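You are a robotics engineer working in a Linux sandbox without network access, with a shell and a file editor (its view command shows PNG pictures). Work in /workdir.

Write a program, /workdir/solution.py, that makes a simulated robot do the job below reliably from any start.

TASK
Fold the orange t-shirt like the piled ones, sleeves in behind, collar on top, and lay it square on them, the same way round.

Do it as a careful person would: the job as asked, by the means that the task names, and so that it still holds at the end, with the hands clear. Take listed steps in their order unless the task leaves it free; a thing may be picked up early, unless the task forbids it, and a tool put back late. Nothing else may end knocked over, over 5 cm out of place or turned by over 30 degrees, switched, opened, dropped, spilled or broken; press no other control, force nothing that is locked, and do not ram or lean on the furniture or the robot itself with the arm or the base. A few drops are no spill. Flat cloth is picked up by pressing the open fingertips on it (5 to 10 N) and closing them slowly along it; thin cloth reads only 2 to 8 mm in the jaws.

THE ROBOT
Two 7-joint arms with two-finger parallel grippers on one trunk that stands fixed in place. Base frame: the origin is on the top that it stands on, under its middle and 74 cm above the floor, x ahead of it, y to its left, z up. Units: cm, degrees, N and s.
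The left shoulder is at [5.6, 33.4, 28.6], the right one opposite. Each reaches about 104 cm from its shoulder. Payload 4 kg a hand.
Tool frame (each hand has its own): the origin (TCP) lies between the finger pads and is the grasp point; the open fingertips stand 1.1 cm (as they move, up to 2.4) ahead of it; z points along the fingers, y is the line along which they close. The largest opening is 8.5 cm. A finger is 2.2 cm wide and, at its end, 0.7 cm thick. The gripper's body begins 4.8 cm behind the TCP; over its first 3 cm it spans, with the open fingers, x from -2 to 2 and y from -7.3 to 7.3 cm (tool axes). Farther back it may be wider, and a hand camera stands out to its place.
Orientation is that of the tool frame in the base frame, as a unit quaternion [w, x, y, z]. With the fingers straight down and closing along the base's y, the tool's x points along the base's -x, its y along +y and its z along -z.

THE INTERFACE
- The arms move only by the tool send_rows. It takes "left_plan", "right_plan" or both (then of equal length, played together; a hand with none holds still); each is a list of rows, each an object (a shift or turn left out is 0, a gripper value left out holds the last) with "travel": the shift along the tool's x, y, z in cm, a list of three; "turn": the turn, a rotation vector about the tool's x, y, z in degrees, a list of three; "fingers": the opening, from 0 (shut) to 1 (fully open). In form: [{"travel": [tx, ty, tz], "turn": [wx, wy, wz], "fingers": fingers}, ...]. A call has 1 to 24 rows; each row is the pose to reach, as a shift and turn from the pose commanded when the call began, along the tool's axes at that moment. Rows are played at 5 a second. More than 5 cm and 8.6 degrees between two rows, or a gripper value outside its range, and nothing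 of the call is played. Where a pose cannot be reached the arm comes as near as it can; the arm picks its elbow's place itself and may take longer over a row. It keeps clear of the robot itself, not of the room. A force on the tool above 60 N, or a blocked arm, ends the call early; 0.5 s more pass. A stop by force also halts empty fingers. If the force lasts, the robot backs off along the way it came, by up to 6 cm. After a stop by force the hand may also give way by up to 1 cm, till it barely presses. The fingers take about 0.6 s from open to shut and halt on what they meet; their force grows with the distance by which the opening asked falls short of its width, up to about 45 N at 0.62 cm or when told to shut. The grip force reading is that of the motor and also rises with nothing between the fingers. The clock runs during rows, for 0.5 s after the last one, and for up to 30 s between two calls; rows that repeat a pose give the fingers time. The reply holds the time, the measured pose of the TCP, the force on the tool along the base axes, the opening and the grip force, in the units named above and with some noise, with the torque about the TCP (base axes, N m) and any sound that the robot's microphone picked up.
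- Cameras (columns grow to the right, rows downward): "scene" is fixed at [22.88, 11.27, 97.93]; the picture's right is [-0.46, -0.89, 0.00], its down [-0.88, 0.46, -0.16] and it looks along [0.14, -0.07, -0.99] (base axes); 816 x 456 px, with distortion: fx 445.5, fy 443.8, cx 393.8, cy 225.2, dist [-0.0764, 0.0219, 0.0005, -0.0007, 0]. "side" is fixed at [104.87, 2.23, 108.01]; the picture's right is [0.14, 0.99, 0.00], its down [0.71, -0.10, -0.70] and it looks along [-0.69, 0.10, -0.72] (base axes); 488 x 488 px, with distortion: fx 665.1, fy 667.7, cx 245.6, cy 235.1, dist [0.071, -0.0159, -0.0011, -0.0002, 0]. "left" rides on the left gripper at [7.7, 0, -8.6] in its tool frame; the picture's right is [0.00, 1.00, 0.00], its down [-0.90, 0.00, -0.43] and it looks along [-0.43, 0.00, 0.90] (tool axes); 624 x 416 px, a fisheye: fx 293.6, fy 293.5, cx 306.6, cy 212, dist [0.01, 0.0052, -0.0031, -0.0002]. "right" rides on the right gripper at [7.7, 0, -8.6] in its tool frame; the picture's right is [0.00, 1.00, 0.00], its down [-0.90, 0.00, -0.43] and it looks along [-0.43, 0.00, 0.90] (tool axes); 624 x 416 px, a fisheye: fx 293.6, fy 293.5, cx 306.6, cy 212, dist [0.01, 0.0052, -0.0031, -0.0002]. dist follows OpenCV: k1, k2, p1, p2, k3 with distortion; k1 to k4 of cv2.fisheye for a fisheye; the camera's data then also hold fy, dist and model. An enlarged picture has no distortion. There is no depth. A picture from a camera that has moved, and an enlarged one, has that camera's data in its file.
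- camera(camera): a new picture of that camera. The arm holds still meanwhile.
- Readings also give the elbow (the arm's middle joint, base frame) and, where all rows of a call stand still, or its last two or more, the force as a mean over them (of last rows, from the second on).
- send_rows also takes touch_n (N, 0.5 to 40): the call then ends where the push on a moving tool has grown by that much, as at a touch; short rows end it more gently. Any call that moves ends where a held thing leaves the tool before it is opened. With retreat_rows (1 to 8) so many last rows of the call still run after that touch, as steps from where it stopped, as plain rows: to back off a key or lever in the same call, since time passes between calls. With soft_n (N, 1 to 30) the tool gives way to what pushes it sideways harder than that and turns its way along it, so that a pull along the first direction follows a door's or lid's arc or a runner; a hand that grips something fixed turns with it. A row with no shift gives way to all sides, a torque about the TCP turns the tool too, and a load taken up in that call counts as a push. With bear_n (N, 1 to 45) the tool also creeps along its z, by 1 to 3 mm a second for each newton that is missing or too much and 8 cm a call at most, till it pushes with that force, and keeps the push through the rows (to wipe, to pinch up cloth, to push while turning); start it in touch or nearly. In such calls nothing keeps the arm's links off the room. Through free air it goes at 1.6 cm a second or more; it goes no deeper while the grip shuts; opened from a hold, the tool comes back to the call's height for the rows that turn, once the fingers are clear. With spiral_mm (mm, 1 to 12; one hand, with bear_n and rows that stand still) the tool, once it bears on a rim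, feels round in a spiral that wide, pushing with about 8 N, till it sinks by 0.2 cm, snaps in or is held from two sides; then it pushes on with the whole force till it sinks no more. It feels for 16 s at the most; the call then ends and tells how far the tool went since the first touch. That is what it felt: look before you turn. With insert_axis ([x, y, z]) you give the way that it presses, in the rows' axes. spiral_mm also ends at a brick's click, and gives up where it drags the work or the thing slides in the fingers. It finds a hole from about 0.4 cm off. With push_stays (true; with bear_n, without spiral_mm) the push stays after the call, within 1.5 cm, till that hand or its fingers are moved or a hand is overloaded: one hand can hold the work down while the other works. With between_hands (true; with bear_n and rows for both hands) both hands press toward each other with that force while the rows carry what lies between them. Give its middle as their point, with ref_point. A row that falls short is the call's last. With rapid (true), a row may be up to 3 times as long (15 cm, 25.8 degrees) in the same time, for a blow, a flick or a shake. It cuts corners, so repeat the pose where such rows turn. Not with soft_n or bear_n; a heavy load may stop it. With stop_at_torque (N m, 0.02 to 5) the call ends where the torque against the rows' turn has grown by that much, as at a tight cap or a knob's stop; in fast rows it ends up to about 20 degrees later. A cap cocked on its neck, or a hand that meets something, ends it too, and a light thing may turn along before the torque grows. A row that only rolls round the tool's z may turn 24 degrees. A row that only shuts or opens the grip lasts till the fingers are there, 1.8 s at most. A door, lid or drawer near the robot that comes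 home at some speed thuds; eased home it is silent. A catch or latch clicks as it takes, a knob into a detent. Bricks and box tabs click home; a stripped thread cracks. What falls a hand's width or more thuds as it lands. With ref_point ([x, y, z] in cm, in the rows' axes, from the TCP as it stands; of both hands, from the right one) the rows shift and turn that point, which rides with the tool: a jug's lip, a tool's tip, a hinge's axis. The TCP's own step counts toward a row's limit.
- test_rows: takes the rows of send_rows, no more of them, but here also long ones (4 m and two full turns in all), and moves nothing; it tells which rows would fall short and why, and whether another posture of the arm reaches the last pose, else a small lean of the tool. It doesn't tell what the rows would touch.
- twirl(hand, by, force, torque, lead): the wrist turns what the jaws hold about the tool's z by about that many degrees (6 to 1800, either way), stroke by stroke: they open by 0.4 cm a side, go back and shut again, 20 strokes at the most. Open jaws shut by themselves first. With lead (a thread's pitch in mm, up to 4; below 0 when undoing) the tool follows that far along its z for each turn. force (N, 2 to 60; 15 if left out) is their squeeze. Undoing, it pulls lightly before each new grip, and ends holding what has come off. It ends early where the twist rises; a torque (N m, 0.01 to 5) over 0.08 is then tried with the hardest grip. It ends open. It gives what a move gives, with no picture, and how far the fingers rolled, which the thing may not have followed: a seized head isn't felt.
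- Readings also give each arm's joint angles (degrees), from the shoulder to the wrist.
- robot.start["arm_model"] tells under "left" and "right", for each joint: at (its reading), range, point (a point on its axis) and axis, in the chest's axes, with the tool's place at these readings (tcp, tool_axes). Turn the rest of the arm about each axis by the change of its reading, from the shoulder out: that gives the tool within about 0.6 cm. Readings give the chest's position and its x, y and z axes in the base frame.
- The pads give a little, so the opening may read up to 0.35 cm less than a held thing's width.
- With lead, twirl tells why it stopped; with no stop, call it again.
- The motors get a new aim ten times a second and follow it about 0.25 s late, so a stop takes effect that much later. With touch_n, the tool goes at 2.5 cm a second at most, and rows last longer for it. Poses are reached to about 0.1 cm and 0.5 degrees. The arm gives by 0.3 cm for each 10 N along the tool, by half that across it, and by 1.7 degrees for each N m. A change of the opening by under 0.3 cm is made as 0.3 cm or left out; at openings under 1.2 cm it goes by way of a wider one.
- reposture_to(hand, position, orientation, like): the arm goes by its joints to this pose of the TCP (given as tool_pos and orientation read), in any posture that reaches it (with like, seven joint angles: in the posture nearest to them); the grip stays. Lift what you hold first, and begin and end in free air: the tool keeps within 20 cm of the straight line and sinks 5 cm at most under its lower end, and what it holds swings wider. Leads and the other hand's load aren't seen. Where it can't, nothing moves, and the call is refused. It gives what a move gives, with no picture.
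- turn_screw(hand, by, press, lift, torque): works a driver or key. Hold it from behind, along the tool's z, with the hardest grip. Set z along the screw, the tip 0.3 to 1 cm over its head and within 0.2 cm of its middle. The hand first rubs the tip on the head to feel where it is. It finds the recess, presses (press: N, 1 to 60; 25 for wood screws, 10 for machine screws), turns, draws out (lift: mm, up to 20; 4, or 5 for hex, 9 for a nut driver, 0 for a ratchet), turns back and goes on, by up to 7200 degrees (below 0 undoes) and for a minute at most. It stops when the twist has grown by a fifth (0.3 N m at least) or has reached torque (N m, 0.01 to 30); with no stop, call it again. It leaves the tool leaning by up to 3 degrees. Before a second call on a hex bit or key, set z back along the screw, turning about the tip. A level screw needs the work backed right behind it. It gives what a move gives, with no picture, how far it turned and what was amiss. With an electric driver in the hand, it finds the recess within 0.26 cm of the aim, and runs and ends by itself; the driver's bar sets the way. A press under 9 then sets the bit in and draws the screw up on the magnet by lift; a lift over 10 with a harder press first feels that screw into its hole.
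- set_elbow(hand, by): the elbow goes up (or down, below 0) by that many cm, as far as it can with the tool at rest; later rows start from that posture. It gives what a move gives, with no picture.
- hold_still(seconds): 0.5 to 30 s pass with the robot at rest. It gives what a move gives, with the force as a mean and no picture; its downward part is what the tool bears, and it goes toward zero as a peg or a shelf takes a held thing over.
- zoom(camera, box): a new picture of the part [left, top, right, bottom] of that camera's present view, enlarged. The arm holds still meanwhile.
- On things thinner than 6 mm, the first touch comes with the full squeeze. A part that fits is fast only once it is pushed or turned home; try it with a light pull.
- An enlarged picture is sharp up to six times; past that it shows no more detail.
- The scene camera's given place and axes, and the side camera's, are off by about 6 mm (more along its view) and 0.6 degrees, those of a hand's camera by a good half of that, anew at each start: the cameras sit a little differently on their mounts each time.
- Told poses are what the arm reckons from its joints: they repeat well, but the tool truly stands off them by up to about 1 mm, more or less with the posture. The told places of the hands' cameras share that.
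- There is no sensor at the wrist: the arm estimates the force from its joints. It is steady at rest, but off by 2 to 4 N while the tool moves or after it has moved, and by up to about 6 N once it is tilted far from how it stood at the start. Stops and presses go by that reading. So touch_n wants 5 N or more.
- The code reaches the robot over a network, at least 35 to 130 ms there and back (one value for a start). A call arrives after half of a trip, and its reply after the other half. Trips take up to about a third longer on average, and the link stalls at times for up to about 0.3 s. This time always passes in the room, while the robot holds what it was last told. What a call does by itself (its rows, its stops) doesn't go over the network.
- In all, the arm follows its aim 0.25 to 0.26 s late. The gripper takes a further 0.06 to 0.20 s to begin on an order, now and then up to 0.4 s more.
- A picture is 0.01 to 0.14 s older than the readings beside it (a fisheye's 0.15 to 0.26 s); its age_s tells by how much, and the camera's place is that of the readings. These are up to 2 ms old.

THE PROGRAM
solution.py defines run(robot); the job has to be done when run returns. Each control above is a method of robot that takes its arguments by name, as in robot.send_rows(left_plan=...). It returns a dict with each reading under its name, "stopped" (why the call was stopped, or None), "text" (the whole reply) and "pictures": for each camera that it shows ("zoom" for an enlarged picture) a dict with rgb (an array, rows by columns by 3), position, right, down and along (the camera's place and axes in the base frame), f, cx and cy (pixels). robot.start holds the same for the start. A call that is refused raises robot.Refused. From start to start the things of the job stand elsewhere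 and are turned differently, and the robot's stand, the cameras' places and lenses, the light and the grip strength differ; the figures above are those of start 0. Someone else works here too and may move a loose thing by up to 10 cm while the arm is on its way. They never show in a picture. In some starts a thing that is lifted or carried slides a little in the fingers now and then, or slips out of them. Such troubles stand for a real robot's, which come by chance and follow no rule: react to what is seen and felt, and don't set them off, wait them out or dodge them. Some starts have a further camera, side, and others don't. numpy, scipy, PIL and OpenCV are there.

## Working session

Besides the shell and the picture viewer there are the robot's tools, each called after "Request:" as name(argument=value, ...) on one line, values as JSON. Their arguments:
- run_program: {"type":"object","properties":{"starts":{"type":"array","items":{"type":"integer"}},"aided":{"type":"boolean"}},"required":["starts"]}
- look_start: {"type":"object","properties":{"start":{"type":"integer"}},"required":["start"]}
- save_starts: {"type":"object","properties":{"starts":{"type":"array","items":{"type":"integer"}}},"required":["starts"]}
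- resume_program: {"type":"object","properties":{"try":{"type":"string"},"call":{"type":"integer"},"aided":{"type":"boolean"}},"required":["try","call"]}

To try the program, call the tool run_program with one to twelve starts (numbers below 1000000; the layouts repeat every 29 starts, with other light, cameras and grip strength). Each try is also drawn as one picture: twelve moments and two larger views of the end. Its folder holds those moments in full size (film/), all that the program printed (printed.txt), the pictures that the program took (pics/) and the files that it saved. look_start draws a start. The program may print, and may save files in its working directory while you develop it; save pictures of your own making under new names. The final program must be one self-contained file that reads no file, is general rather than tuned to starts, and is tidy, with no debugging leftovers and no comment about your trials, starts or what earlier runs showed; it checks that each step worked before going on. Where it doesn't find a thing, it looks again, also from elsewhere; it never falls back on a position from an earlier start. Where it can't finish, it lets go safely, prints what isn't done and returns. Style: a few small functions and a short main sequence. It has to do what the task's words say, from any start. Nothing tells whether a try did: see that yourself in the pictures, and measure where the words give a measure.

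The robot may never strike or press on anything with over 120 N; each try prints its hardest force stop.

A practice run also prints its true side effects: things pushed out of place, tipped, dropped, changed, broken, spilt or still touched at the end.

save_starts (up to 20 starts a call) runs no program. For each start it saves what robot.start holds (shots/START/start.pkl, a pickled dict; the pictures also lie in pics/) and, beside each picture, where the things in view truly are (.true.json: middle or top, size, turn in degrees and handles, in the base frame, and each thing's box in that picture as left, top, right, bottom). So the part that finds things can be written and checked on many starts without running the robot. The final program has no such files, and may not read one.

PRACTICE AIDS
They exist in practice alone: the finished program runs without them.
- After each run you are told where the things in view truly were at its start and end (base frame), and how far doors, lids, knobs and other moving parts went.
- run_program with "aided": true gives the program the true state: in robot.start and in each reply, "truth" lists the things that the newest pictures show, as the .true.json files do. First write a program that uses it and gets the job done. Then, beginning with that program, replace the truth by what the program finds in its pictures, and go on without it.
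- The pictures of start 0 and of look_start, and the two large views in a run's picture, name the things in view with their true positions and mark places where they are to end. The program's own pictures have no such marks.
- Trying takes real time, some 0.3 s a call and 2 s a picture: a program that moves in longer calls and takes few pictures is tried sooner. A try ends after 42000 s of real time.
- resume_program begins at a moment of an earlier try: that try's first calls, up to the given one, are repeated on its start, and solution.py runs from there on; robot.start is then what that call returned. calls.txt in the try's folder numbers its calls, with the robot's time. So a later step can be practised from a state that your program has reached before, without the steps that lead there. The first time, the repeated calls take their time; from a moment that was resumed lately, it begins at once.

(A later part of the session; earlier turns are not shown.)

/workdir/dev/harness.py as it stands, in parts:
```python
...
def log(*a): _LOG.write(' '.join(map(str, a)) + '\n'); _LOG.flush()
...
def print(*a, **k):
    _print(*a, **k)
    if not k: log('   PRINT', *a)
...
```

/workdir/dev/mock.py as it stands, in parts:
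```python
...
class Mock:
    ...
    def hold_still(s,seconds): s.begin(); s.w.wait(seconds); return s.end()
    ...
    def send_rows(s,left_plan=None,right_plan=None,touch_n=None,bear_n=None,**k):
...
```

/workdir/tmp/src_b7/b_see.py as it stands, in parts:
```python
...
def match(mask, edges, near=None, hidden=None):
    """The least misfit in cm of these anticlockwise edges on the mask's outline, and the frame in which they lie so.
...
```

```bash
cd /workdir && cat > tmp/p2.py <<'EOF'
import re,glob,os,collections
R=[]
for d in sorted(glob.glob('/workdir/runs/01[3-9]_start*')):
    if not os.path.exists(d+'/log.txt'): continue
    L=[l for l in open(d+'/log.txt').read().split('\n')]
    for n,l in enumerate(L):
        m=re.match(r'\d+ t\S+ w\d+ (\S+)',l)
        if m and ('press_and_close' in m[1] or m[1].endswith('/pinch')) and 'TOUCH' not in l and '|' in l:
            for h,p,F,w,ff in re.findall(r'\| ([lr]) \[([^]]*)\] F(\S+) w(\S+) ff(\S+)',l):
                if float(w)<1.3 and float(p.split(',')[2])<8:
                    seq=[]
                    for l2 in L[n+1:n+14]:
                        if 'let_go' in l2: break
                        if 'slipped' in l2: seq.append('SLIP'); break
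                        m2=re.search(r'\| %s \[[^]]*\] F\S+ w(\S+) ff(\S+)'%h,l2)
                        if m2: seq.append('%s/%s'%(m2[1],m2[2]))
                    R.append((os.path.basename(d),m[1].split('/')[0],h,float(w),float(ff),F,p,seq))
print(len(R)); print(sorted(collections.Counter(int(r[4]//3*3) for r in R).items()))
for r in sorted(R,key=lambda r:r[4]):
    if r[4]<12 and r[3]>.12: print(*r[:6],' '.join(r[7]))
EOF
python3 tmp/p2.py | cut -c1-170
```

```text
678
[(0, 6), (3, 72), (6, 139), (9, 103), (12, 63), (15, 47), (18, 23), (21, 31), (24, 30), (27, 32), (30, 31), (33, 16), (36, 35), (39, 14), (42, 30), (45, 6)]
013_start12 fold_over r 0.43 2.0 [-1,-2,5] 0.19/22
013_start12 spread l 0.36 3.0 [1,-1,3] 0.19/21 0.19/22
014_start12 spread l 0.48 3.0 [2,-1,3] 0.29/22 0.29/22
014_start12 open_out r 0.48 3.0 [-0,-1,4] 0.48/2 0.48/2 0.48/2
014_start3 fold_over r 0.36 3.0 [-1,-0,3] 0.24/28
015_start12 spread r 0.36 3.0 [3,-2,3] 0.24/22 0.29/22
015_start18 spread l 0.36 3.0 [-0,0,3] 0.36/3 0.36/3
016_start26 tuck l 0.36 3.0 [0,1,2] 0.24/28 0.24/28
017_start15 draw_out r 0.49 3.0 [1,-0,-0] 0.23/30 0.23/30 0.23/30
017_start16 open_out l 0.35 3.0 [2,0,2] 0.26/28 0.26/28 0.26/28
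018_start15 open_out l 0.33 3.0 [2,1,1] 0.23/30 0.23/30 0.23/30
018_start15 spread r 0.26 3.0 [-1,-2,2] 0.26/3 0.26/4 0.26/3 0.26/3
018_start15 spread r 0.33 3.0 [0,-1,2] 0.23/30 0.23/30 0.23/30
018_start15 tuck r 0.26 3.0 [-1,0,2] 0.23/30 0.23/30
018_start16 spread r 0.29 3.0 [-1,-2,5] 0.19/28 0.19/28 0.19/28
019_start414 open_out l 0.31 3.0 [0,0,3] 0.29/2 0.0/18 SLIP
019_start414 spread l 0.36 3.0 [0,2,0] 0.36/3 0.36/3
019_start428 spread r 0.36 3.0 [1,-2,3] 0.36/3 0.36/3 0.4/3
013_start10 spread r 0.43 4.0 [1,-1,2] 0.43/4 0.43/4
013_start12 fold_over l 0.36 4.0 [1,-0,3] 0.36/4
013_start12 transfer r 0.48 4.0 [1,-0,4] 0.24/21 0.24/22
014_start12 draw_out r 0.53 4.0 [1,-1,4] 0.48/3 0.43/2 0.43/3
014_start12 open_out l 0.53 4.0 [-1,-0,2] 0.48/2 0.48/3 0.48/2
014_start12 spread r 0.41 4.0 [3,1,4] 0.31/2 0.31/2
014_start12 open_out l 0.48 4.0 [-0,-2,3] 0.48/4 0.43/3 0.43/3
014_start12 spread r 0.43 4.0 [-0,1,3] 0.19/22 0.19/21
014_start6 spread l 0.32 4.0 [0,-2,2] 0.29/4 0.32/4
015_start12 spread l 0.41 4.0 [-0,-2,4] 0.41/3 0.41/3
015_start12 spread r 0.43 4.0 [-1,-1,3] 0.43/4 0.43/4
015_start12 tuck l 0.48 4.0 [-0,-1,4] 0.48/4 0.48/3
016_start13 spread l 0.27 4.0 [0,-0,2] 0.27/4 0.27/4
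017_start15 draw_out r 0.49 4.0 [-1,-0,2] 0.26/30 0.26/30 0.23/29
017_start16 draw_out l 0.32 4.0 [0,0,3] 0.32/4 0.32/4 0.32/4
017_start16 spread l 0.29 4.0 [1,-1,0] 0.29/3 0.29/4
018_start15 open_out r 0.43 4.0 [1,1,1] 0.26/30 0.26/30 0.26/30
018_start15 draw_out r 0.4 4.0 [-2,0,4] 0.26/30 0.26/30 0.26/30
018_start16 tuck l 0.38 4.0 [-0,1,-1] 0.38/4 0.35/5
018_start21 draw_out r 0.44 4.0 [0,1,1] 0.44/3 0.4/3 0.4/3
018_start21 draw_out r 0.44 4.0 [-0,-0,2] 0.4/4 0.4/3
019_start408 tuck r 0.33 4.0 [-0,1,4] 0.2/31 0.2/30
019_start414 pile_up r 0.75 4.0 [-3,1,13] 0.39/22 0.39/22
019_start414 spread l 0.29 4.0 [-3,1,4] 0.23/4 0.23/4
019_start414 spread r 0.29 4.0 [-1,0,2] 0.23/3 0.23/3
019_start428 open_out l 0.4 4.0 [2,-1,4] 0.23/24 0.2/24 0.2/24
019_start428 tuck l 0.49 4.0 [2,1,3] 0.43/3 0.43/2
019_start428 tuck l 0.52 4.0 [1,1,3] 0.49/3 0.49/4
019_start428 spread r 0.43 4.0 [-4,2,3] 0.23/24 0.23/23
013_start12 fold_over r 0.43 5.0 [-1,-1,3] 0.43/5
013_start12 transfer l 0.43 5.0 [0,-0,3] 0.36/4 0.41/4
013_start5 spread r 0.4 5.0 [1,-1,4] 0.36/4 0.36/4 0.36/4
014_start12 draw_out r 0.53 5.0 [-0,-1,4] 0.48/4 0.48/4
014_start12 spread l 0.41 5.0 [-1,-0,2] 0.41/4 0.41/5
014_start13 spread l 0.43 5.0 [1,1,2] 0.43/4 0.43/4
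014_start3 fold_over l 0.53 5.0 [0,0,2] 0.48/5
014_start6 spread r 0.32 5.0 [-1,0,6] 0.29/5 0.29/5
014_start6 spread l 0.4 5.0 [-2,-2,2] 0.4/4 0.4/4
015_start12 tuck l 0.41 5.0 [0,-1,3] 0.41/5 0.41/5
015_start13 draw_out l 0.32 5.0 [2,1,3] 0.32/6 0.32/5 0.32/5
015_start13 open_out l 0.19 5.0 [0,3,3] 0.16/5 0.16/4 0.03/0
015_start3 spread r 0.31 5.0 [-0,-3,4] 0.31/4 0.31/4
015_start3 open_out r 0.41 5.0 [-1,-2,3] 0.36/5 0.29/3 0.29/2
016_start24 tuck l 0.36 5.0 [0,1,4] 0.36/5 0.36/5
017_start16 spread l 0.29 5.0 [1,-0,0] 0.29/5 0.29/4
017_start16 spread r 0.29 5.0 [1,-2,3] 0.29/5 0.29/5
018_start15 spread l 0.43 5.0 [-1,1,2] 0.43/4 0.43/4 0.43/4
018_start16 spread r 0.32 5.0 [2,-1,6] 0.29/4 0.29/2 0.29/3
018_start21 spread l 0.4 5.0 [0,1,1] 0.4/5 0.4/5 0.4/5
018_start21 open_out l 0.28 5.0 [-0,-0,2] 0.24/3 0.08/0 SLIP
019_start414 tuck r 0.39 5.0 [-1,-1,4] 0.36/5 0.36/5
019_start428 open_out l 0.32 5.0 [1,1,4] 0.23/3 0.0/19 SLIP
019_start428 open_out l 0.43 5.0 [-0,-1,2] 0.43/4 0.43/5 0.43/4
019_start428 spread l 0.4 5.0 [-1,2,4] 0.36/4 0.36/4
019_start428 spread l 0.36 5.0 [2,-1,0] 0.29/3 0.29/3
013_start10 open_out l 0.4 6.0 [-2,2,3] 0.36/5 0.36/5 0.36/5
013_start12 fold_over l 0.41 6.0 [-0,-2,2] 0.41/5
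013_start5 spread r 0.48 6.0 [0,-1,4] 0.44/4 0.44/4
013_start5 fold_over r 0.32 6.0 [2,-2,2] 0.28/6
013_start9 spread l 0.44 6.0 [-0,1,2] 0.44/5 0.44/6
014_start12 spread r 0.48 6.0 [0,-0,3] 0.41/5 0.41/5
014_start13 fold_over l 0.41 6.0 [2,2,3] 0.41/7
014_start13 transfer l 0.27 6.0 [-1,1,3] 0.27/5 0.27/5
014_start3 spread l 0.36 6.0 [-0,-0,3] 0.36/6 0.36/6
014_start3 spread r 0.36 6.0 [-0,-3,5] 0.31/6 0.36/6
014_start3 spread r 0.41 6.0 [0,-1,4] 0.41/6 0.41/6
014_start3 transfer r 0.41 6.0 [-2,-2,6] 0.31/4 0.31/4
014_start6 open_out l 0.36 6.0 [-1,-0,3] 0.36/6 0.36/6 0.36/6 0.36/6
014_start6 spread r 0.43 6.0 [0,-0,4] 0.43/5 0.43/6
015_start18 tuck r 0.36 6.0 [3,3,2] 0.32/6 0.32/6
015_start18 pile_up l 0.68 6.0 [-3,2,5] 0.52/3 0.64/5
015_start25 pile_up r 0.68 6.0 [1,2,7] 0.46/41 0.42/41
015_start25 draw_out l 0.27 6.0 [1,-1,2] 0.23/4 0.23/5
015_start3 tuck l 0.31 6.0 [-1,-0,3] 0.31/6 0.31/6
016_start13 spread l 0.24 6.0 [1,2,3] 0.24/7 0.24/6
016_start17 spread l 0.32 6.0 [-0,-1,1] 0.32/6 0.32/7
016_start24 spread r 0.44 6.0 [1,-0,3] 0.44/6 0.44/5
016_start25 spread l 0.23 6.0 [2,1,0] 0.23/6 0.23/6 0.23/6
016_start26 tuck l 0.44 6.0 [0,0,3] 0.44/6 0.44/6
016_start9 spread r 0.29 6.0 [1,-2,2] 0.29/6 0.29/6
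017_start15 draw_out r 0.56 6.0 [0,-1,3] 0.53/4 0.49/4 0.49/4
017_start23 spread r 0.2 6.0 [4,3,3] 0.2/6 0.2/7
018_start15 tuck l 0.43 6.0 [0,0,2] 0.43/6 0.43/6
018_start16 open_out r 0.38 6.0 [1,-1,5] 0.38/6 0.38/6 0.38/6
018_start16 tuck r 0.38 6.0 [2,-1,5] 0.38/7 0.38/7
018_start16 tuck l 0.38 6.0 [2,2,1] 0.38/6 0.38/6
018_start16 tuck r 0.32 6.0 [1,-2,3] 0.32/6 0.32/6
018_start21 spread r 0.4 6.0 [2,1,1] 0.32/5 0.32/5 0.32/5
018_start21 draw_out r 0.4 6.0 [1,2,2] 0.32/4 0.32/4
018_start7 open_out l 0.4 6.0 [-1,0,5] 0.4/6 0.4/6 0.4/6
019_start408 open_out l 0.2 6.0 [-1,-1,3] 0.2/6 0.2/6 0.2/6
019_start414 draw_out l 0.47 6.0 [-1,-0,5] 0.44/6 0.44/6 0.44/6
019_start414 open_out l 0.44 6.0 [0,2,3] 0.36/4 0.21/21 0.21/22
019_start414 draw_out l 0.36 6.0 [0,1,2] 0.31/7 0.36/6
019_start414 spread r 0.39 6.0 [-1,1,3] 0.36/7 0.36/6
019_start414 tuck r 0.47 6.0 [-1,-0,6] 0.44/4 0.44/4
019_start414 draw_out l 0.39 6.0 [1,2,3] 0.39/5 0.36/4
019_start414 spread r 0.29 6.0 [-1,-1,4] 
019_start414 spread r 0.44 6.0 [0,-2,6] 0.44/6 0.44/6
019_start417 tuck r 0.32 6.0 [0,1,4] 0.29/5 0.29/4
019_start420 draw_out l 0.39 6.0 [-0,1,4] 0.31/4 0.31/4 0.31/4
019_start420 open_out l 0.36 6.0 [1,2,3] 0.36/6 0.16/0 SLIP
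019_start421 open_out l 0.25 6.0 [0,-2,1] 0.25/6 0.25/6 0.25/6
019_start428 spread r 0.43 6.0 [-2,0,4] 0.43/6 0.43/6
013_start5 spread l 0.36 7.0 [1,2,4] 0.28/4 0.28/4 0.28/4
013_start5 spread l 0.4 7.0 [1,0,3] 0.4/6 0.4/7
014_start13 fold_over r 0.43 7.0 [0,0,3] 0.43/6
014_start18 spread l 0.32 7.0 [2,-1,2] 0.28/6 0.28/6
014_start18 spread r 0.4 7.0 [2,-0,5] 0.36/7 0.4/7
014_start18 fold_over r 0.36 7.0 [2,-1,2] 0.36/8
014_start3 transfer l 0.31 7.0 [-1,-1,0] 0.31/8 0.31/7
014_start6 open_out l 0.49 7.0 [-2,-1,2] 0.43/6 0.43/6 0.43/6
015_start12 tuck r 0.41 7.0 [0,1,3] 0.41/6 0.41/6
015_start12 tuck r 0.41 7.0 [0,1,3] 0.41/7 0.41/7
015_start12 pile_up l 0.31 7.0 [-1,-2,3] 0.31/7 0.31/6
015_start13 open_out r 0.24 7.0 [2,-0,3] 0.19/7 0.19/7 0.24/7
015_start18 spread r 0.28 7.0 [3,-2,2] 0.28/8 0.28/7
015_start18 tuck r 0.36 7.0 [-0,-2,2] 0.36/7 0.36/7
015_start25 draw_out l 0.23 7.0 [-1,2,1] 0.19/7 0.19/7 0.19/7
015_start25 open_out r 0.3 7.0 [-0,1,3] 0.27/7 0.27/6 0.27/6
015_start3 tuck l 0.31 7.0 [-0,-1,3] 0.31/7 0.31/8
015_start3 pile_up r 0.41 7.0 [-4,-1,3] 0.36/6 0.36/6
015_start3 spread r 0.31 7.0 [-2,-2,4] 0.29/6 0.29/6
015_start6 spread l 0.43 7.0 [-2,-3,3] 0.43/6 0.43/6
015_start6 tuck l 0.4 7.0 [-1,0,4] 0.4/6 0.4/6
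015_start6 pile_up l 0.43 7.0 [-1,-2,1] 0.36/6 0.4/6
015_start6 pile_up r 0.43 7.0 [-2,-1,5] 0.36/5 0.4/6
016_start17 tuck l 0.35 7.0 [0,0,3] 0.35/6 0.35/7
016_start24 tuck r 0.4 7.0 [-0,0,4] 0.4/7 0.4/7
016_start26 draw_out r 0.44 7.0 [0,-1,4] 0.4/7 0.4/6 0.4/6
016_start26 spread l 0.36 7.0 [0,-0,2] 0.32/8 0.32/7 0.28/6
017_start15 open_out l 0.4 7.0 [1,2,1] 0.4/8 0.4/8 0.4/7
017_start15 draw_out l 0.53 7.0 [1,1,2] 0.49/7 0.49/6 0.49/6
017_start16 draw_out l 0.61 7.0 [2,2,5] 0.51/5 0.48/4 0.48/4
017_start16 draw_out l 0.48 7.0 [1,2,3] 0.35/4 0.19/28 0.19/28
017_start16 draw_out l 0.32 7.0 [2,3,1] 0.26/4 0.26/5 0.26/5
017_start19 spread l 0.38 7.0 [0,-1,4] 0.38/6 0.38/6
017_start23 spread l 0.26 7.0 [2,2,1] 0.23/6 0.23/7
018_start16 open_out l 0.35 7.0 [-0,1,2] 0.32/6 0.32/6 0.32/6
018_start16 spread r 0.45 7.0 [0,-3,6] 0.35/5 0.32/4 0.35/4
018_start16 draw_out r 0.38 7.0 [0,-2,6] 0.38/6 0.35/6 0.35/6
018_start16 spread l 0.29 7.0 [2,-0,2] 0.29/7 0.26/6 0.26/6
018_start21 open_out r 0.4 7.0 [1,3,2] 0.36/6 0.36/6 0.36/6
018_start21 draw_out r 0.48 7.0 [1,0,0] 0.44/6 0.4/4 0.4/5
019_start408 draw_out l 0.36 7.0 [-2,-1,4] 0.36/7 0.36/7
019_start408 draw_out r 0.4 7.0 [-2,-2,4] 0.4/7 0.4/7
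019_start408 open_out l 0.4 7.0 [-0,-1,3] 0.36/6 0.36/6 0.36/6
019_start414 tuck l 0.44 7.0 [1,1,3] 0.39/7 0.39/7
019_start417 spread l 0.29 7.0 [0,-1,2] 0.29/6 0.29/6
019_start417 spread l 0.29 7.0 [-3,2,2] 0.24/6 0.24/5
019_start417 draw_out r 0.29 7.0 [-1,0,4] 0.29/7 0.29/6
019_start417 draw_out l 0.32 7.0 [-0,3,2] 0.29/6 0.29/6
013_start10 spread r 0.29 8.0 [1,0,3] 0.29/7 0.29/7
013_start12 fold_over l 0.43 8.0 [1,-0,3] 0.43/7
013_start12 fold_over r 0.41 8.0 [-1,0,2] 0.41/8
013_start24 draw_out l 0.48 8.0 [1,2,7] 0.48/7 0.44/7 0.44/6
013_start24 open_out l 0.52 8.0 [-1,0,5] 0.52/7 0.0/30 0.0/31 0.0/31
013_start5 fold_over l 0.28 8.0 [0,1,4] 0.28/8
014_start18 spread l 0.36 8.0 [-1,2,2] 0.36/8 0.36/8
014_start18 transfer r 0.36 8.0 [3,-1,4] 0.28/5 0.28/5 0.28/5
014_start3 spread l 0.48 8.0 [-0,-2,3] 0.43/8 0.43/8
014_start3 spread l 0.41 8.0 [1,-0,4] 0.41/8 0.41/8
015_start12 pile_up r 0.6 8.0 [0,-2,4] 0.43/22 0.43/22 0.41/21
015_start13 draw_out l 0.35 8.0 [0,3,4] 0.35/7 0.35/7 0.32/6
015_start18 tuck l 0.32 8.0 [0,1,3] 0.32/7 0.32/8
015_start3 spread l 0.48 8.0 [0,0,3] 0.43/7 0.43/8
015_start3 tuck r 0.41 8.0 [-1,-3,4] 0.41/7 0.41/7
015_start3 pile_up l 0.43 8.0 [-2,-1,2] 0.41/8 0.41/6
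015_start3 tuck r 0.43 8.0 [-1,-3,4] 0.41/8 0.41/8
015_start6 tuck l 0.4 8.0 [-2,-1,3] 0.4/8 0.4/8
015_start6 tuck r 0.4 8.0 [-1,-0,3] 0.4/8 0.4/9
016_start13 spread l 0.32 8.0 [-0,1,1] 0.32/8 0.32/7 0.32/8
016_start25 tuck l 0.23 8.0 [0,0,-0] 0.23/8 0.23/8
017_start13 spread r 0.16 8.0 [2,-0,2] 0.16/7 0.16/7 0.19/8
017_start13 tuck l 0.32 8.0 [0,1,1] 0.32/9 0.32/8
017_start15 open_out l 0.43 8.0 [1,1,1] 0.43/8 0.17/0 0.0/24
017_start16 open_out r 0.29 8.0 [-0,-0,5] 0.29/8 0.29/8 0.29/8
018_start15 tuck r 0.53 8.0 [-3,2,7] 
018_start21 open_out l 0.4 8.0 [-1,0,3] 0.4/7 0.4/8 0.4/7
018_start28 tuck l 0.36 8.0 [-1,1,0] 0.36/7 0.36/8
018_start28 pile_up r 0.6 8.0 [-3,-0,16] 0.53/5 0.53/5
019_start408 tuck r 0.36 8.0 [-3,-1,3] 0.36/8 0.36/8
019_start408 open_out l 0.4 8.0 [-2,-1,2] 0.4/7 0.36/6 0.4/7
019_start417 tuck l 0.29 8.0 [1,2,1] 0.29/8 0.29/8
019_start417 spread r 0.36 8.0 [-2,-1,3] 0.36/7 0.36/7
019_start420 spread r 0.31 8.0 [0,-2,3] 0.29/7 0.23/7
019_start420 tuck l 0.36 8.0 [0,2,1] 0.36/8 0.36/9
019_start420 open_out l 0.39 8.0 [0,-1,4] 0.39/7 0.39/7 0.39/7
019_start421 tuck l 0.45 8.0 [-2,-3,3] 0.39/7 0.39/8
019_start421 spread l 0.2 8.0 [-0,-3,2] 0.2/8 0.2/8
019_start428 draw_out r 0.72 8.0 [-2,2,7] 0.68/7 0.68/8
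019_start428 open_out r 0.65 8.0 [-3,2,3] 0.65/8 0.65/7 0.65/7
019_start428 tuck r 0.4 8.0 [-0,0,3] 0.4/8 0.4/8
019_start428 tuck r 0.4 8.0 [-1,2,3] 0.4/8 0.4/8
013_start10 draw_out l 0.43 9.0 [-1,2,5] 0.4/7 0.36/7 0.36/7
013_start12 spread r 0.31 9.0 [2,-1,3] 0.29/8 0.29/8
013_start9 spread r 0.2 9.0 [-1,0,2] 0.2/9 0.2/8
014_start13 fold_over l 0.41 9.0 [0,1,3] 0.41/8
014_start13 transfer r 0.43 9.0 [2,-1,4] 0.41/8 0.41/8
014_start18 fold_over l 0.36 9.0 [-1,2,4] 0.36/9
014_start18 transfer l 0.28 9.0 [-0,-0,2] 0.24/8 0.24/8 0.24/8
014_start25 spread r 0.23 9.0 [-0,-1,3] 0.23/8 0.23/8
014_start25 open_out l 0.27 9.0 [1,1,4] 0.27/10 0.27/10 0.27/9
014_start3 open_out l 0.41 9.0 [-0,-0,2] 0.41/8 0.41/9 0.41/9
014_start3 spread r 0.36 9.0 [2,-2,6] 0.36/9 0.36/9
015_start13 spread l 0.41 9.0 [-0,-0,2] 0.41/9 0.41/10
015_start18 tuck l 0.4 9.0 [-0,2,2] 0.4/10 0.4/9
015_start3 tuck r 0.41 9.0 [-1,-2,4] 0.41/8 0.41/8
015_start3 draw_out l 0.41 9.0 [-1,-1,3] 0.41/9 0.36/9 0.36/9
015_start6 tuck r 0.4 9.0 [3,2,4] 0.36/8 0.4/9
016_start13 spread l 0.24 9.0 [2,-0,3] 0.24/8 0.24/9
016_start13 draw_out l 0.41 9.0 [-0,0,4] 0.35/8 0.35/7 0.35/7
016_start17 tuck l 0.45 9.0 [-0,0,4] 0.45/8 0.45/8
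016_start9 spread l 0.36 9.0 [0,3,2] 0.36/7 0.33/7
016_start9 tuck r 0.36 9.0 [-0,0,2] 0.36/9 0.36/9
017_start0 spread r 0.36 9.0 [-3,-0,5] 
017_start23 tuck r 0.36 9.0 [-0,1,4] 0.36/9 0.36/8
018_start15 draw_out r 0.53 9.0 [2,3,13] 0.49/8 0.49/8
018_start16 open_out l 0.38 9.0 [1,1,2] 0.35/8 0.35/8 0.35/8
018_start28 tuck r 0.29 9.0 [-2,3,5] 0.29/10 0.29/10
018_start28 tuck r 0.36 9.0 [-1,0,3] 0.36/10 0.36/9
018_start7 spread r 0.32 9.0 [0,-2,2] 0.29/8 0.25/7 0.25/7
019_start408 pile_up r 0.53 9.0 [-5,2,14] 0.4/31 0.4/31 0.4/31 0.4/31 2.48/0 2.48/0
019_start414 tuck l 0.31 9.0 [-1,-1,2] 0.31/8 0.31/8
019_start417 open_out l 0.29 9.0 [1,-1,2] 0.29/8 0.29/7 0.24/7
019_start417 draw_out l 0.32 9.0 [-1,3,3] 0.32/9 0.32/8
019_start420 draw_out l 0.39 9.0 [-1,2,5] 0.36/9 0.31/8 0.31/8
019_start421 spread r 0.36 9.0 [-0,0,5] 0.36/8 0.36/8
019_start428 draw_out r 0.59 9.0 [2,-1,4] 0.49/24 0.4/24 0.4/24
019_start428 pile_up l 0.72 9.0 [2,-1,7] 0.65/7 0.65/8 0.65/7
013_start10 spread l 0.36 10.0 [-2,2,2] 0.32/9 0.32/9
013_start20 spread r 0.32 10.0 [1,-2,2] 0.32/10 0.29/8
013_start24 open_out l 0.6 10.0 [1,-0,4] 0.44/38 0.44/38 0.44/38
013_start5 draw_out l 0.64 10.0 [1,2,2] 0.48/30 0.48/30
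013_start9 open_out l 0.64 10.0 [0,2,3] 0.64/10 0.64/10 0.64/10
013_start9 spread l 0.4 10.0 [-2,1,1] 0.4/10 0.4/10
014_start3 fold_over l 0.41 10.0 [-1,0,2] 0.41/10
014_start6 draw_out r 0.65 10.0 [-1,2,5] 0.65/10 0.65/9
015_start13 spread l 0.41 10.0 [2,1,2] 0.41/10 0.41/10
015_start25 open_out l 0.19 10.0 [2,1,2] 0.19/10 0.19/10 0.19/10
016_start13 spread r 0.41 10.0 [0,-2,4] 0.41/9 0.41/9
016_start13 draw_out l 0.35 10.0 [1,1,3] 0.35/10 0.35/10
016_start24 tuck r 0.4 10.0 [-1,0,4] 0.4/10 0.4/9
016_start25 tuck l 0.23 10.0 [0,2,0] 0.23/10 0.23/11
016_start25 tuck r 0.34 10.0 [2,-1,3] 0.34/10 0.3/9
016_start26 spread r 0.4 10.0 [1,2,2] 0.36/10 0.36/10 0.36/10
016_start26 tuck r 0.36 10.0 [0,3,2] 0.36/9 0.36/10
017_start15 open_out r 0.63 10.0 [-1,3,1] 0.63/9 0.59/9 0.63/8
017_start19 open_out l 0.38 10.0 [-2,0,2] 0.35/10 0.35/9 0.35/9
018_start1 tuck l 0.36 10.0 [-1,1,3] 0.36/10 0.36/9
018_start1 tuck r 0.4 10.0 [-0,-1,5] 0.4/10 0.4/9
018_start1 tuck r 0.36 10.0 [-0,-1,5] 0.36/10 0.36/10
018_start15 tuck r 0.49 10.0 [-0,-0,5] 
018_start28 tuck l 0.36 10.0 [-2,1,2] 0.36/10 0.36/10
018_start7 open_out l 0.36 10.0 [-0,0,4] 0.36/10 0.32/10 0.32/10
018_start7 spread l 0.29 10.0 [1,-1,5] 0.29/9 0.29/10 0.29/9
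018_start7 spread l 0.36 10.0 [3,-0,4] 0.32/7 0.29/6 0.29/6
019_start408 open_out l 0.36 10.0 [-2,-1,2] 0.36/10 0.36/10 0.36/10
019_start408 spread l 0.33 10.0 [-1,1,3] 0.33/9 0.33/8 0.33/8
019_start408 draw_out r 0.36 10.0 [-2,-2,3] 0.36/10 0.36/9
019_start417 open_out r 0.36 10.0 [-3,1,6] 
019_start420 open_out l 0.39 10.0 [1,1,4] 0.31/8 0.31/8 0.31/8
019_start421 tuck r 0.31 10.0 [-1,1,3] 0.28/9 0.31/10
019_start421 spread l 0.36 10.0 [-0,-4,2] 0.36/9 0.31/9
019_start421 tuck r 0.31 10.0 [-3,1,5] 0.31/11 0.31/11
019_start428 open_out r 0.59 10.0 [-0,1,4] 0.49/24 0.49/24 0.49/24
019_start428 pile_up r 0.85 10.0 [-2,1,11] 0.68/15 0.68/16
013_start10 spread l 0.4 11.0 [1,2,4] 0.4/11 0.4/10
013_start20 open_out l 0.35 11.0 [-0,-1,3] 0.35/10 0.35/12 0.35/11
013_start5 open_out r 0.4 11.0 [-0,-1,5] 0.4/11 0.4/11 0.4/11
013_start9 open_out r 0.36 11.0 [1,-1,4] 0.36/11 0.36/11 0.36/11
014_start25 open_out l 0.34 11.0 [-1,1,1] 0.34/10 0.34/10 0.34/10
014_start6 open_out r 0.59 11.0 [-1,0,2] 0.59/10 0.59/10 0.59/10
015_start13 spread r 0.43 11.0 [0,0,2] 0.41/10 0.41/10
015_start25 open_out l 0.42 11.0 [2,0,3] 0.34/9 0.42/9 0.34/10
016_start13 draw_out l 0.35 11.0 [-1,-1,3] 0.35/11 0.35/10 0.35/10
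016_start26 tuck r 0.36 11.0 [0,2,4] 0.36/10 0.36/11
017_start0 spread r 0.33 11.0 [-1,-1,6] 
017_start13 open_out r 0.43 11.0 [1,-1,3] 0.41/10 0.41/10 0.41/10
017_start13 spread l 0.49 11.0 [-0,1,2] 0.49/10 0.49/10
017_start13 spread l 0.35 11.0 [2,2,2] 0.35/10 0.35/9 0.35/11
017_start13 tuck l 0.35 11.0 [2,1,4] 0.35/11 0.35/11
017_start19 tuck l 0.32 11.0 [-2,2,3] 0.32/12 0.32/11
017_start23 open_out l 0.4 11.0 [1,-0,3] 0.4/11 0.4/11 0.4/10
017_start23 tuck r 0.26 11.0 [-0,1,4] 0.23/11 0.23/11
018_start16 open_out r 0.61 11.0 [0,-1,6] 0.48/28 0.48/28 0.48/28
018_start16 pile_up l 0.8 11.0 [0,0,11] 0.77/10 0.7/10
018_start28 pile_up l 0.6 11.0 [-1,-3,12] 0.43/35 0.43/35
019_start408 draw_out r 0.4 11.0 [-1,-0,5] 0.4/10 0.36/10 0.36/10
019_start408 tuck l 0.4 11.0 [-0,0,2] 0.4/11 0.4/11
019_start417 tuck l 0.36 11.0 [1,3,2] 0.36/10 0.36/11
019_start417 open_out r 0.32 11.0 [-2,0,6] 0.32/11 0.32/10 0.32/10
019_start420 tuck l 0.31 11.0 [1,1,3] 0.31/12 0.31/11
019_start420 open_out l 0.36 11.0 [0,2,4] 0.36/10 0.36/10 0.31/10
019_start421 spread r 0.31 11.0 [-2,1,3] 0.28/10 0.28/10 0.28/9
019_start421 tuck l 0.39 11.0 [0,-2,4] 0.39/10 0.39/11
```

```bash
cd /workdir && sed -n 26,36p runs/019_start414/calls.txt | cut -c1-200; ls runs/019_start414; cat > tmp/sq.py <<'EOF'
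def run(robot):
    def show(t, r):
        print(t, round(r["time_s"], 1), *[(r[h + "_grip_width"], r[h + "_finger_force"]) for h in ("left", "right")])
    def grip(*cms):
        rows = [{"fingers": cm / 8.5} for cm in cms]
        show(cms, robot.send_rows(left_plan=rows, right_plan=rows))
    show("start", robot.start)
    show("still", robot.hold_still(seconds=0.5))
    grip(0)
    grip(0.35)
    grip(0)
    grip(0.7)
    grip(0)
    grip(1.3)
    grip(0.6)
    grip(0)
    grip(1.3)
    grip(0)
EOF
cp tmp/sq.py solution.py
```

```text
26 59.9 s camera
27 60.1 s camera
28 61.5 s send_rows
29 63.2 s send_rows
30 64.9 s send_rows
31 67.0 s send_rows
32 71.6 s send_rows
33 71.7 s camera
34 71.8 s camera
35 74.4 s send_rows
36 75.5 s hold_still
calls.txt
film
film.png
log.txt
pics
printed.txt
solution.py
```

Request:
resume_program(try="019_start414", call=31)

```text
start 414: the program ran to its end; ended at 89 s after 11 calls; force stops 0; side effects: lemon tee is still touched; picture: runs/020_start414/film.png
truly, at the start (base frame, cm): orange t-shirt middle [24.1, 0.4, 2.6], its own corners (two of the hem, then the upper outer ends) [[24.1, 2.3, 0.1], [20.0, -3.0, 0.1], [17.5, -6.4, 0.5], [28.5, 9.3, 0.1]], the middle of its top edge [13.5, -3.9, 0.1], 24% lying open; folded blue t-shirt middle [47.0, 35.2, 3.1], turned 34.0 degrees; folded green t-shirt middle [48.1, 35.7, 1.0], turned 31.0 degrees
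truly, at the end (base frame, cm): orange t-shirt middle [25.5, 3.5, 1.6], its own corners (two of the hem, then the upper outer ends) [[26.3, -1.1, 0.2], [29.4, 19.2, 0.1], [35.2, 16.5, 1.2], [14.3, -13.3, 0.0]], the middle of its top edge [31.6, -1.8, 0.2], 35% lying open; folded blue t-shirt middle [47.0, 35.2, 3.1], turned 34.0 degrees; folded green t-shirt middle [48.1, 35.7, 1.0], turned 31.0 degrees
start 67.0 (0.31, 2.3) (0.39, 21.8)
still 68.1 (0.31, 3.5) (0.39, 21.4)
(0,) 68.9 (0.31, 3.0) (0.39, 22.0)
(0.35,) 70.2 (0.44, 0.1) (0.52, 4.2)
(0,) 71.2 (0.23, 21.8) (0.39, 21.8)
(0.7,) 72.7 (0.65, 0.1) (0.68, 1.8)
(0,) 73.9 (0.23, 20.7) (0.39, 22.2)
(1.3,) 74.9 (1.27, 0.0) (1.27, 0.1)
(0.6,) 76.3 (0.47, 2.6) (0.57, 4.1)
(0,) 81.9 (0.47, 2.3) (0.57, 3.5)
(1.3,) 82.9 (1.25, 0.0) (1.33, 0.0)
(0,) 88.5 (0.44, 2.6) (0.47, 5.4)
```

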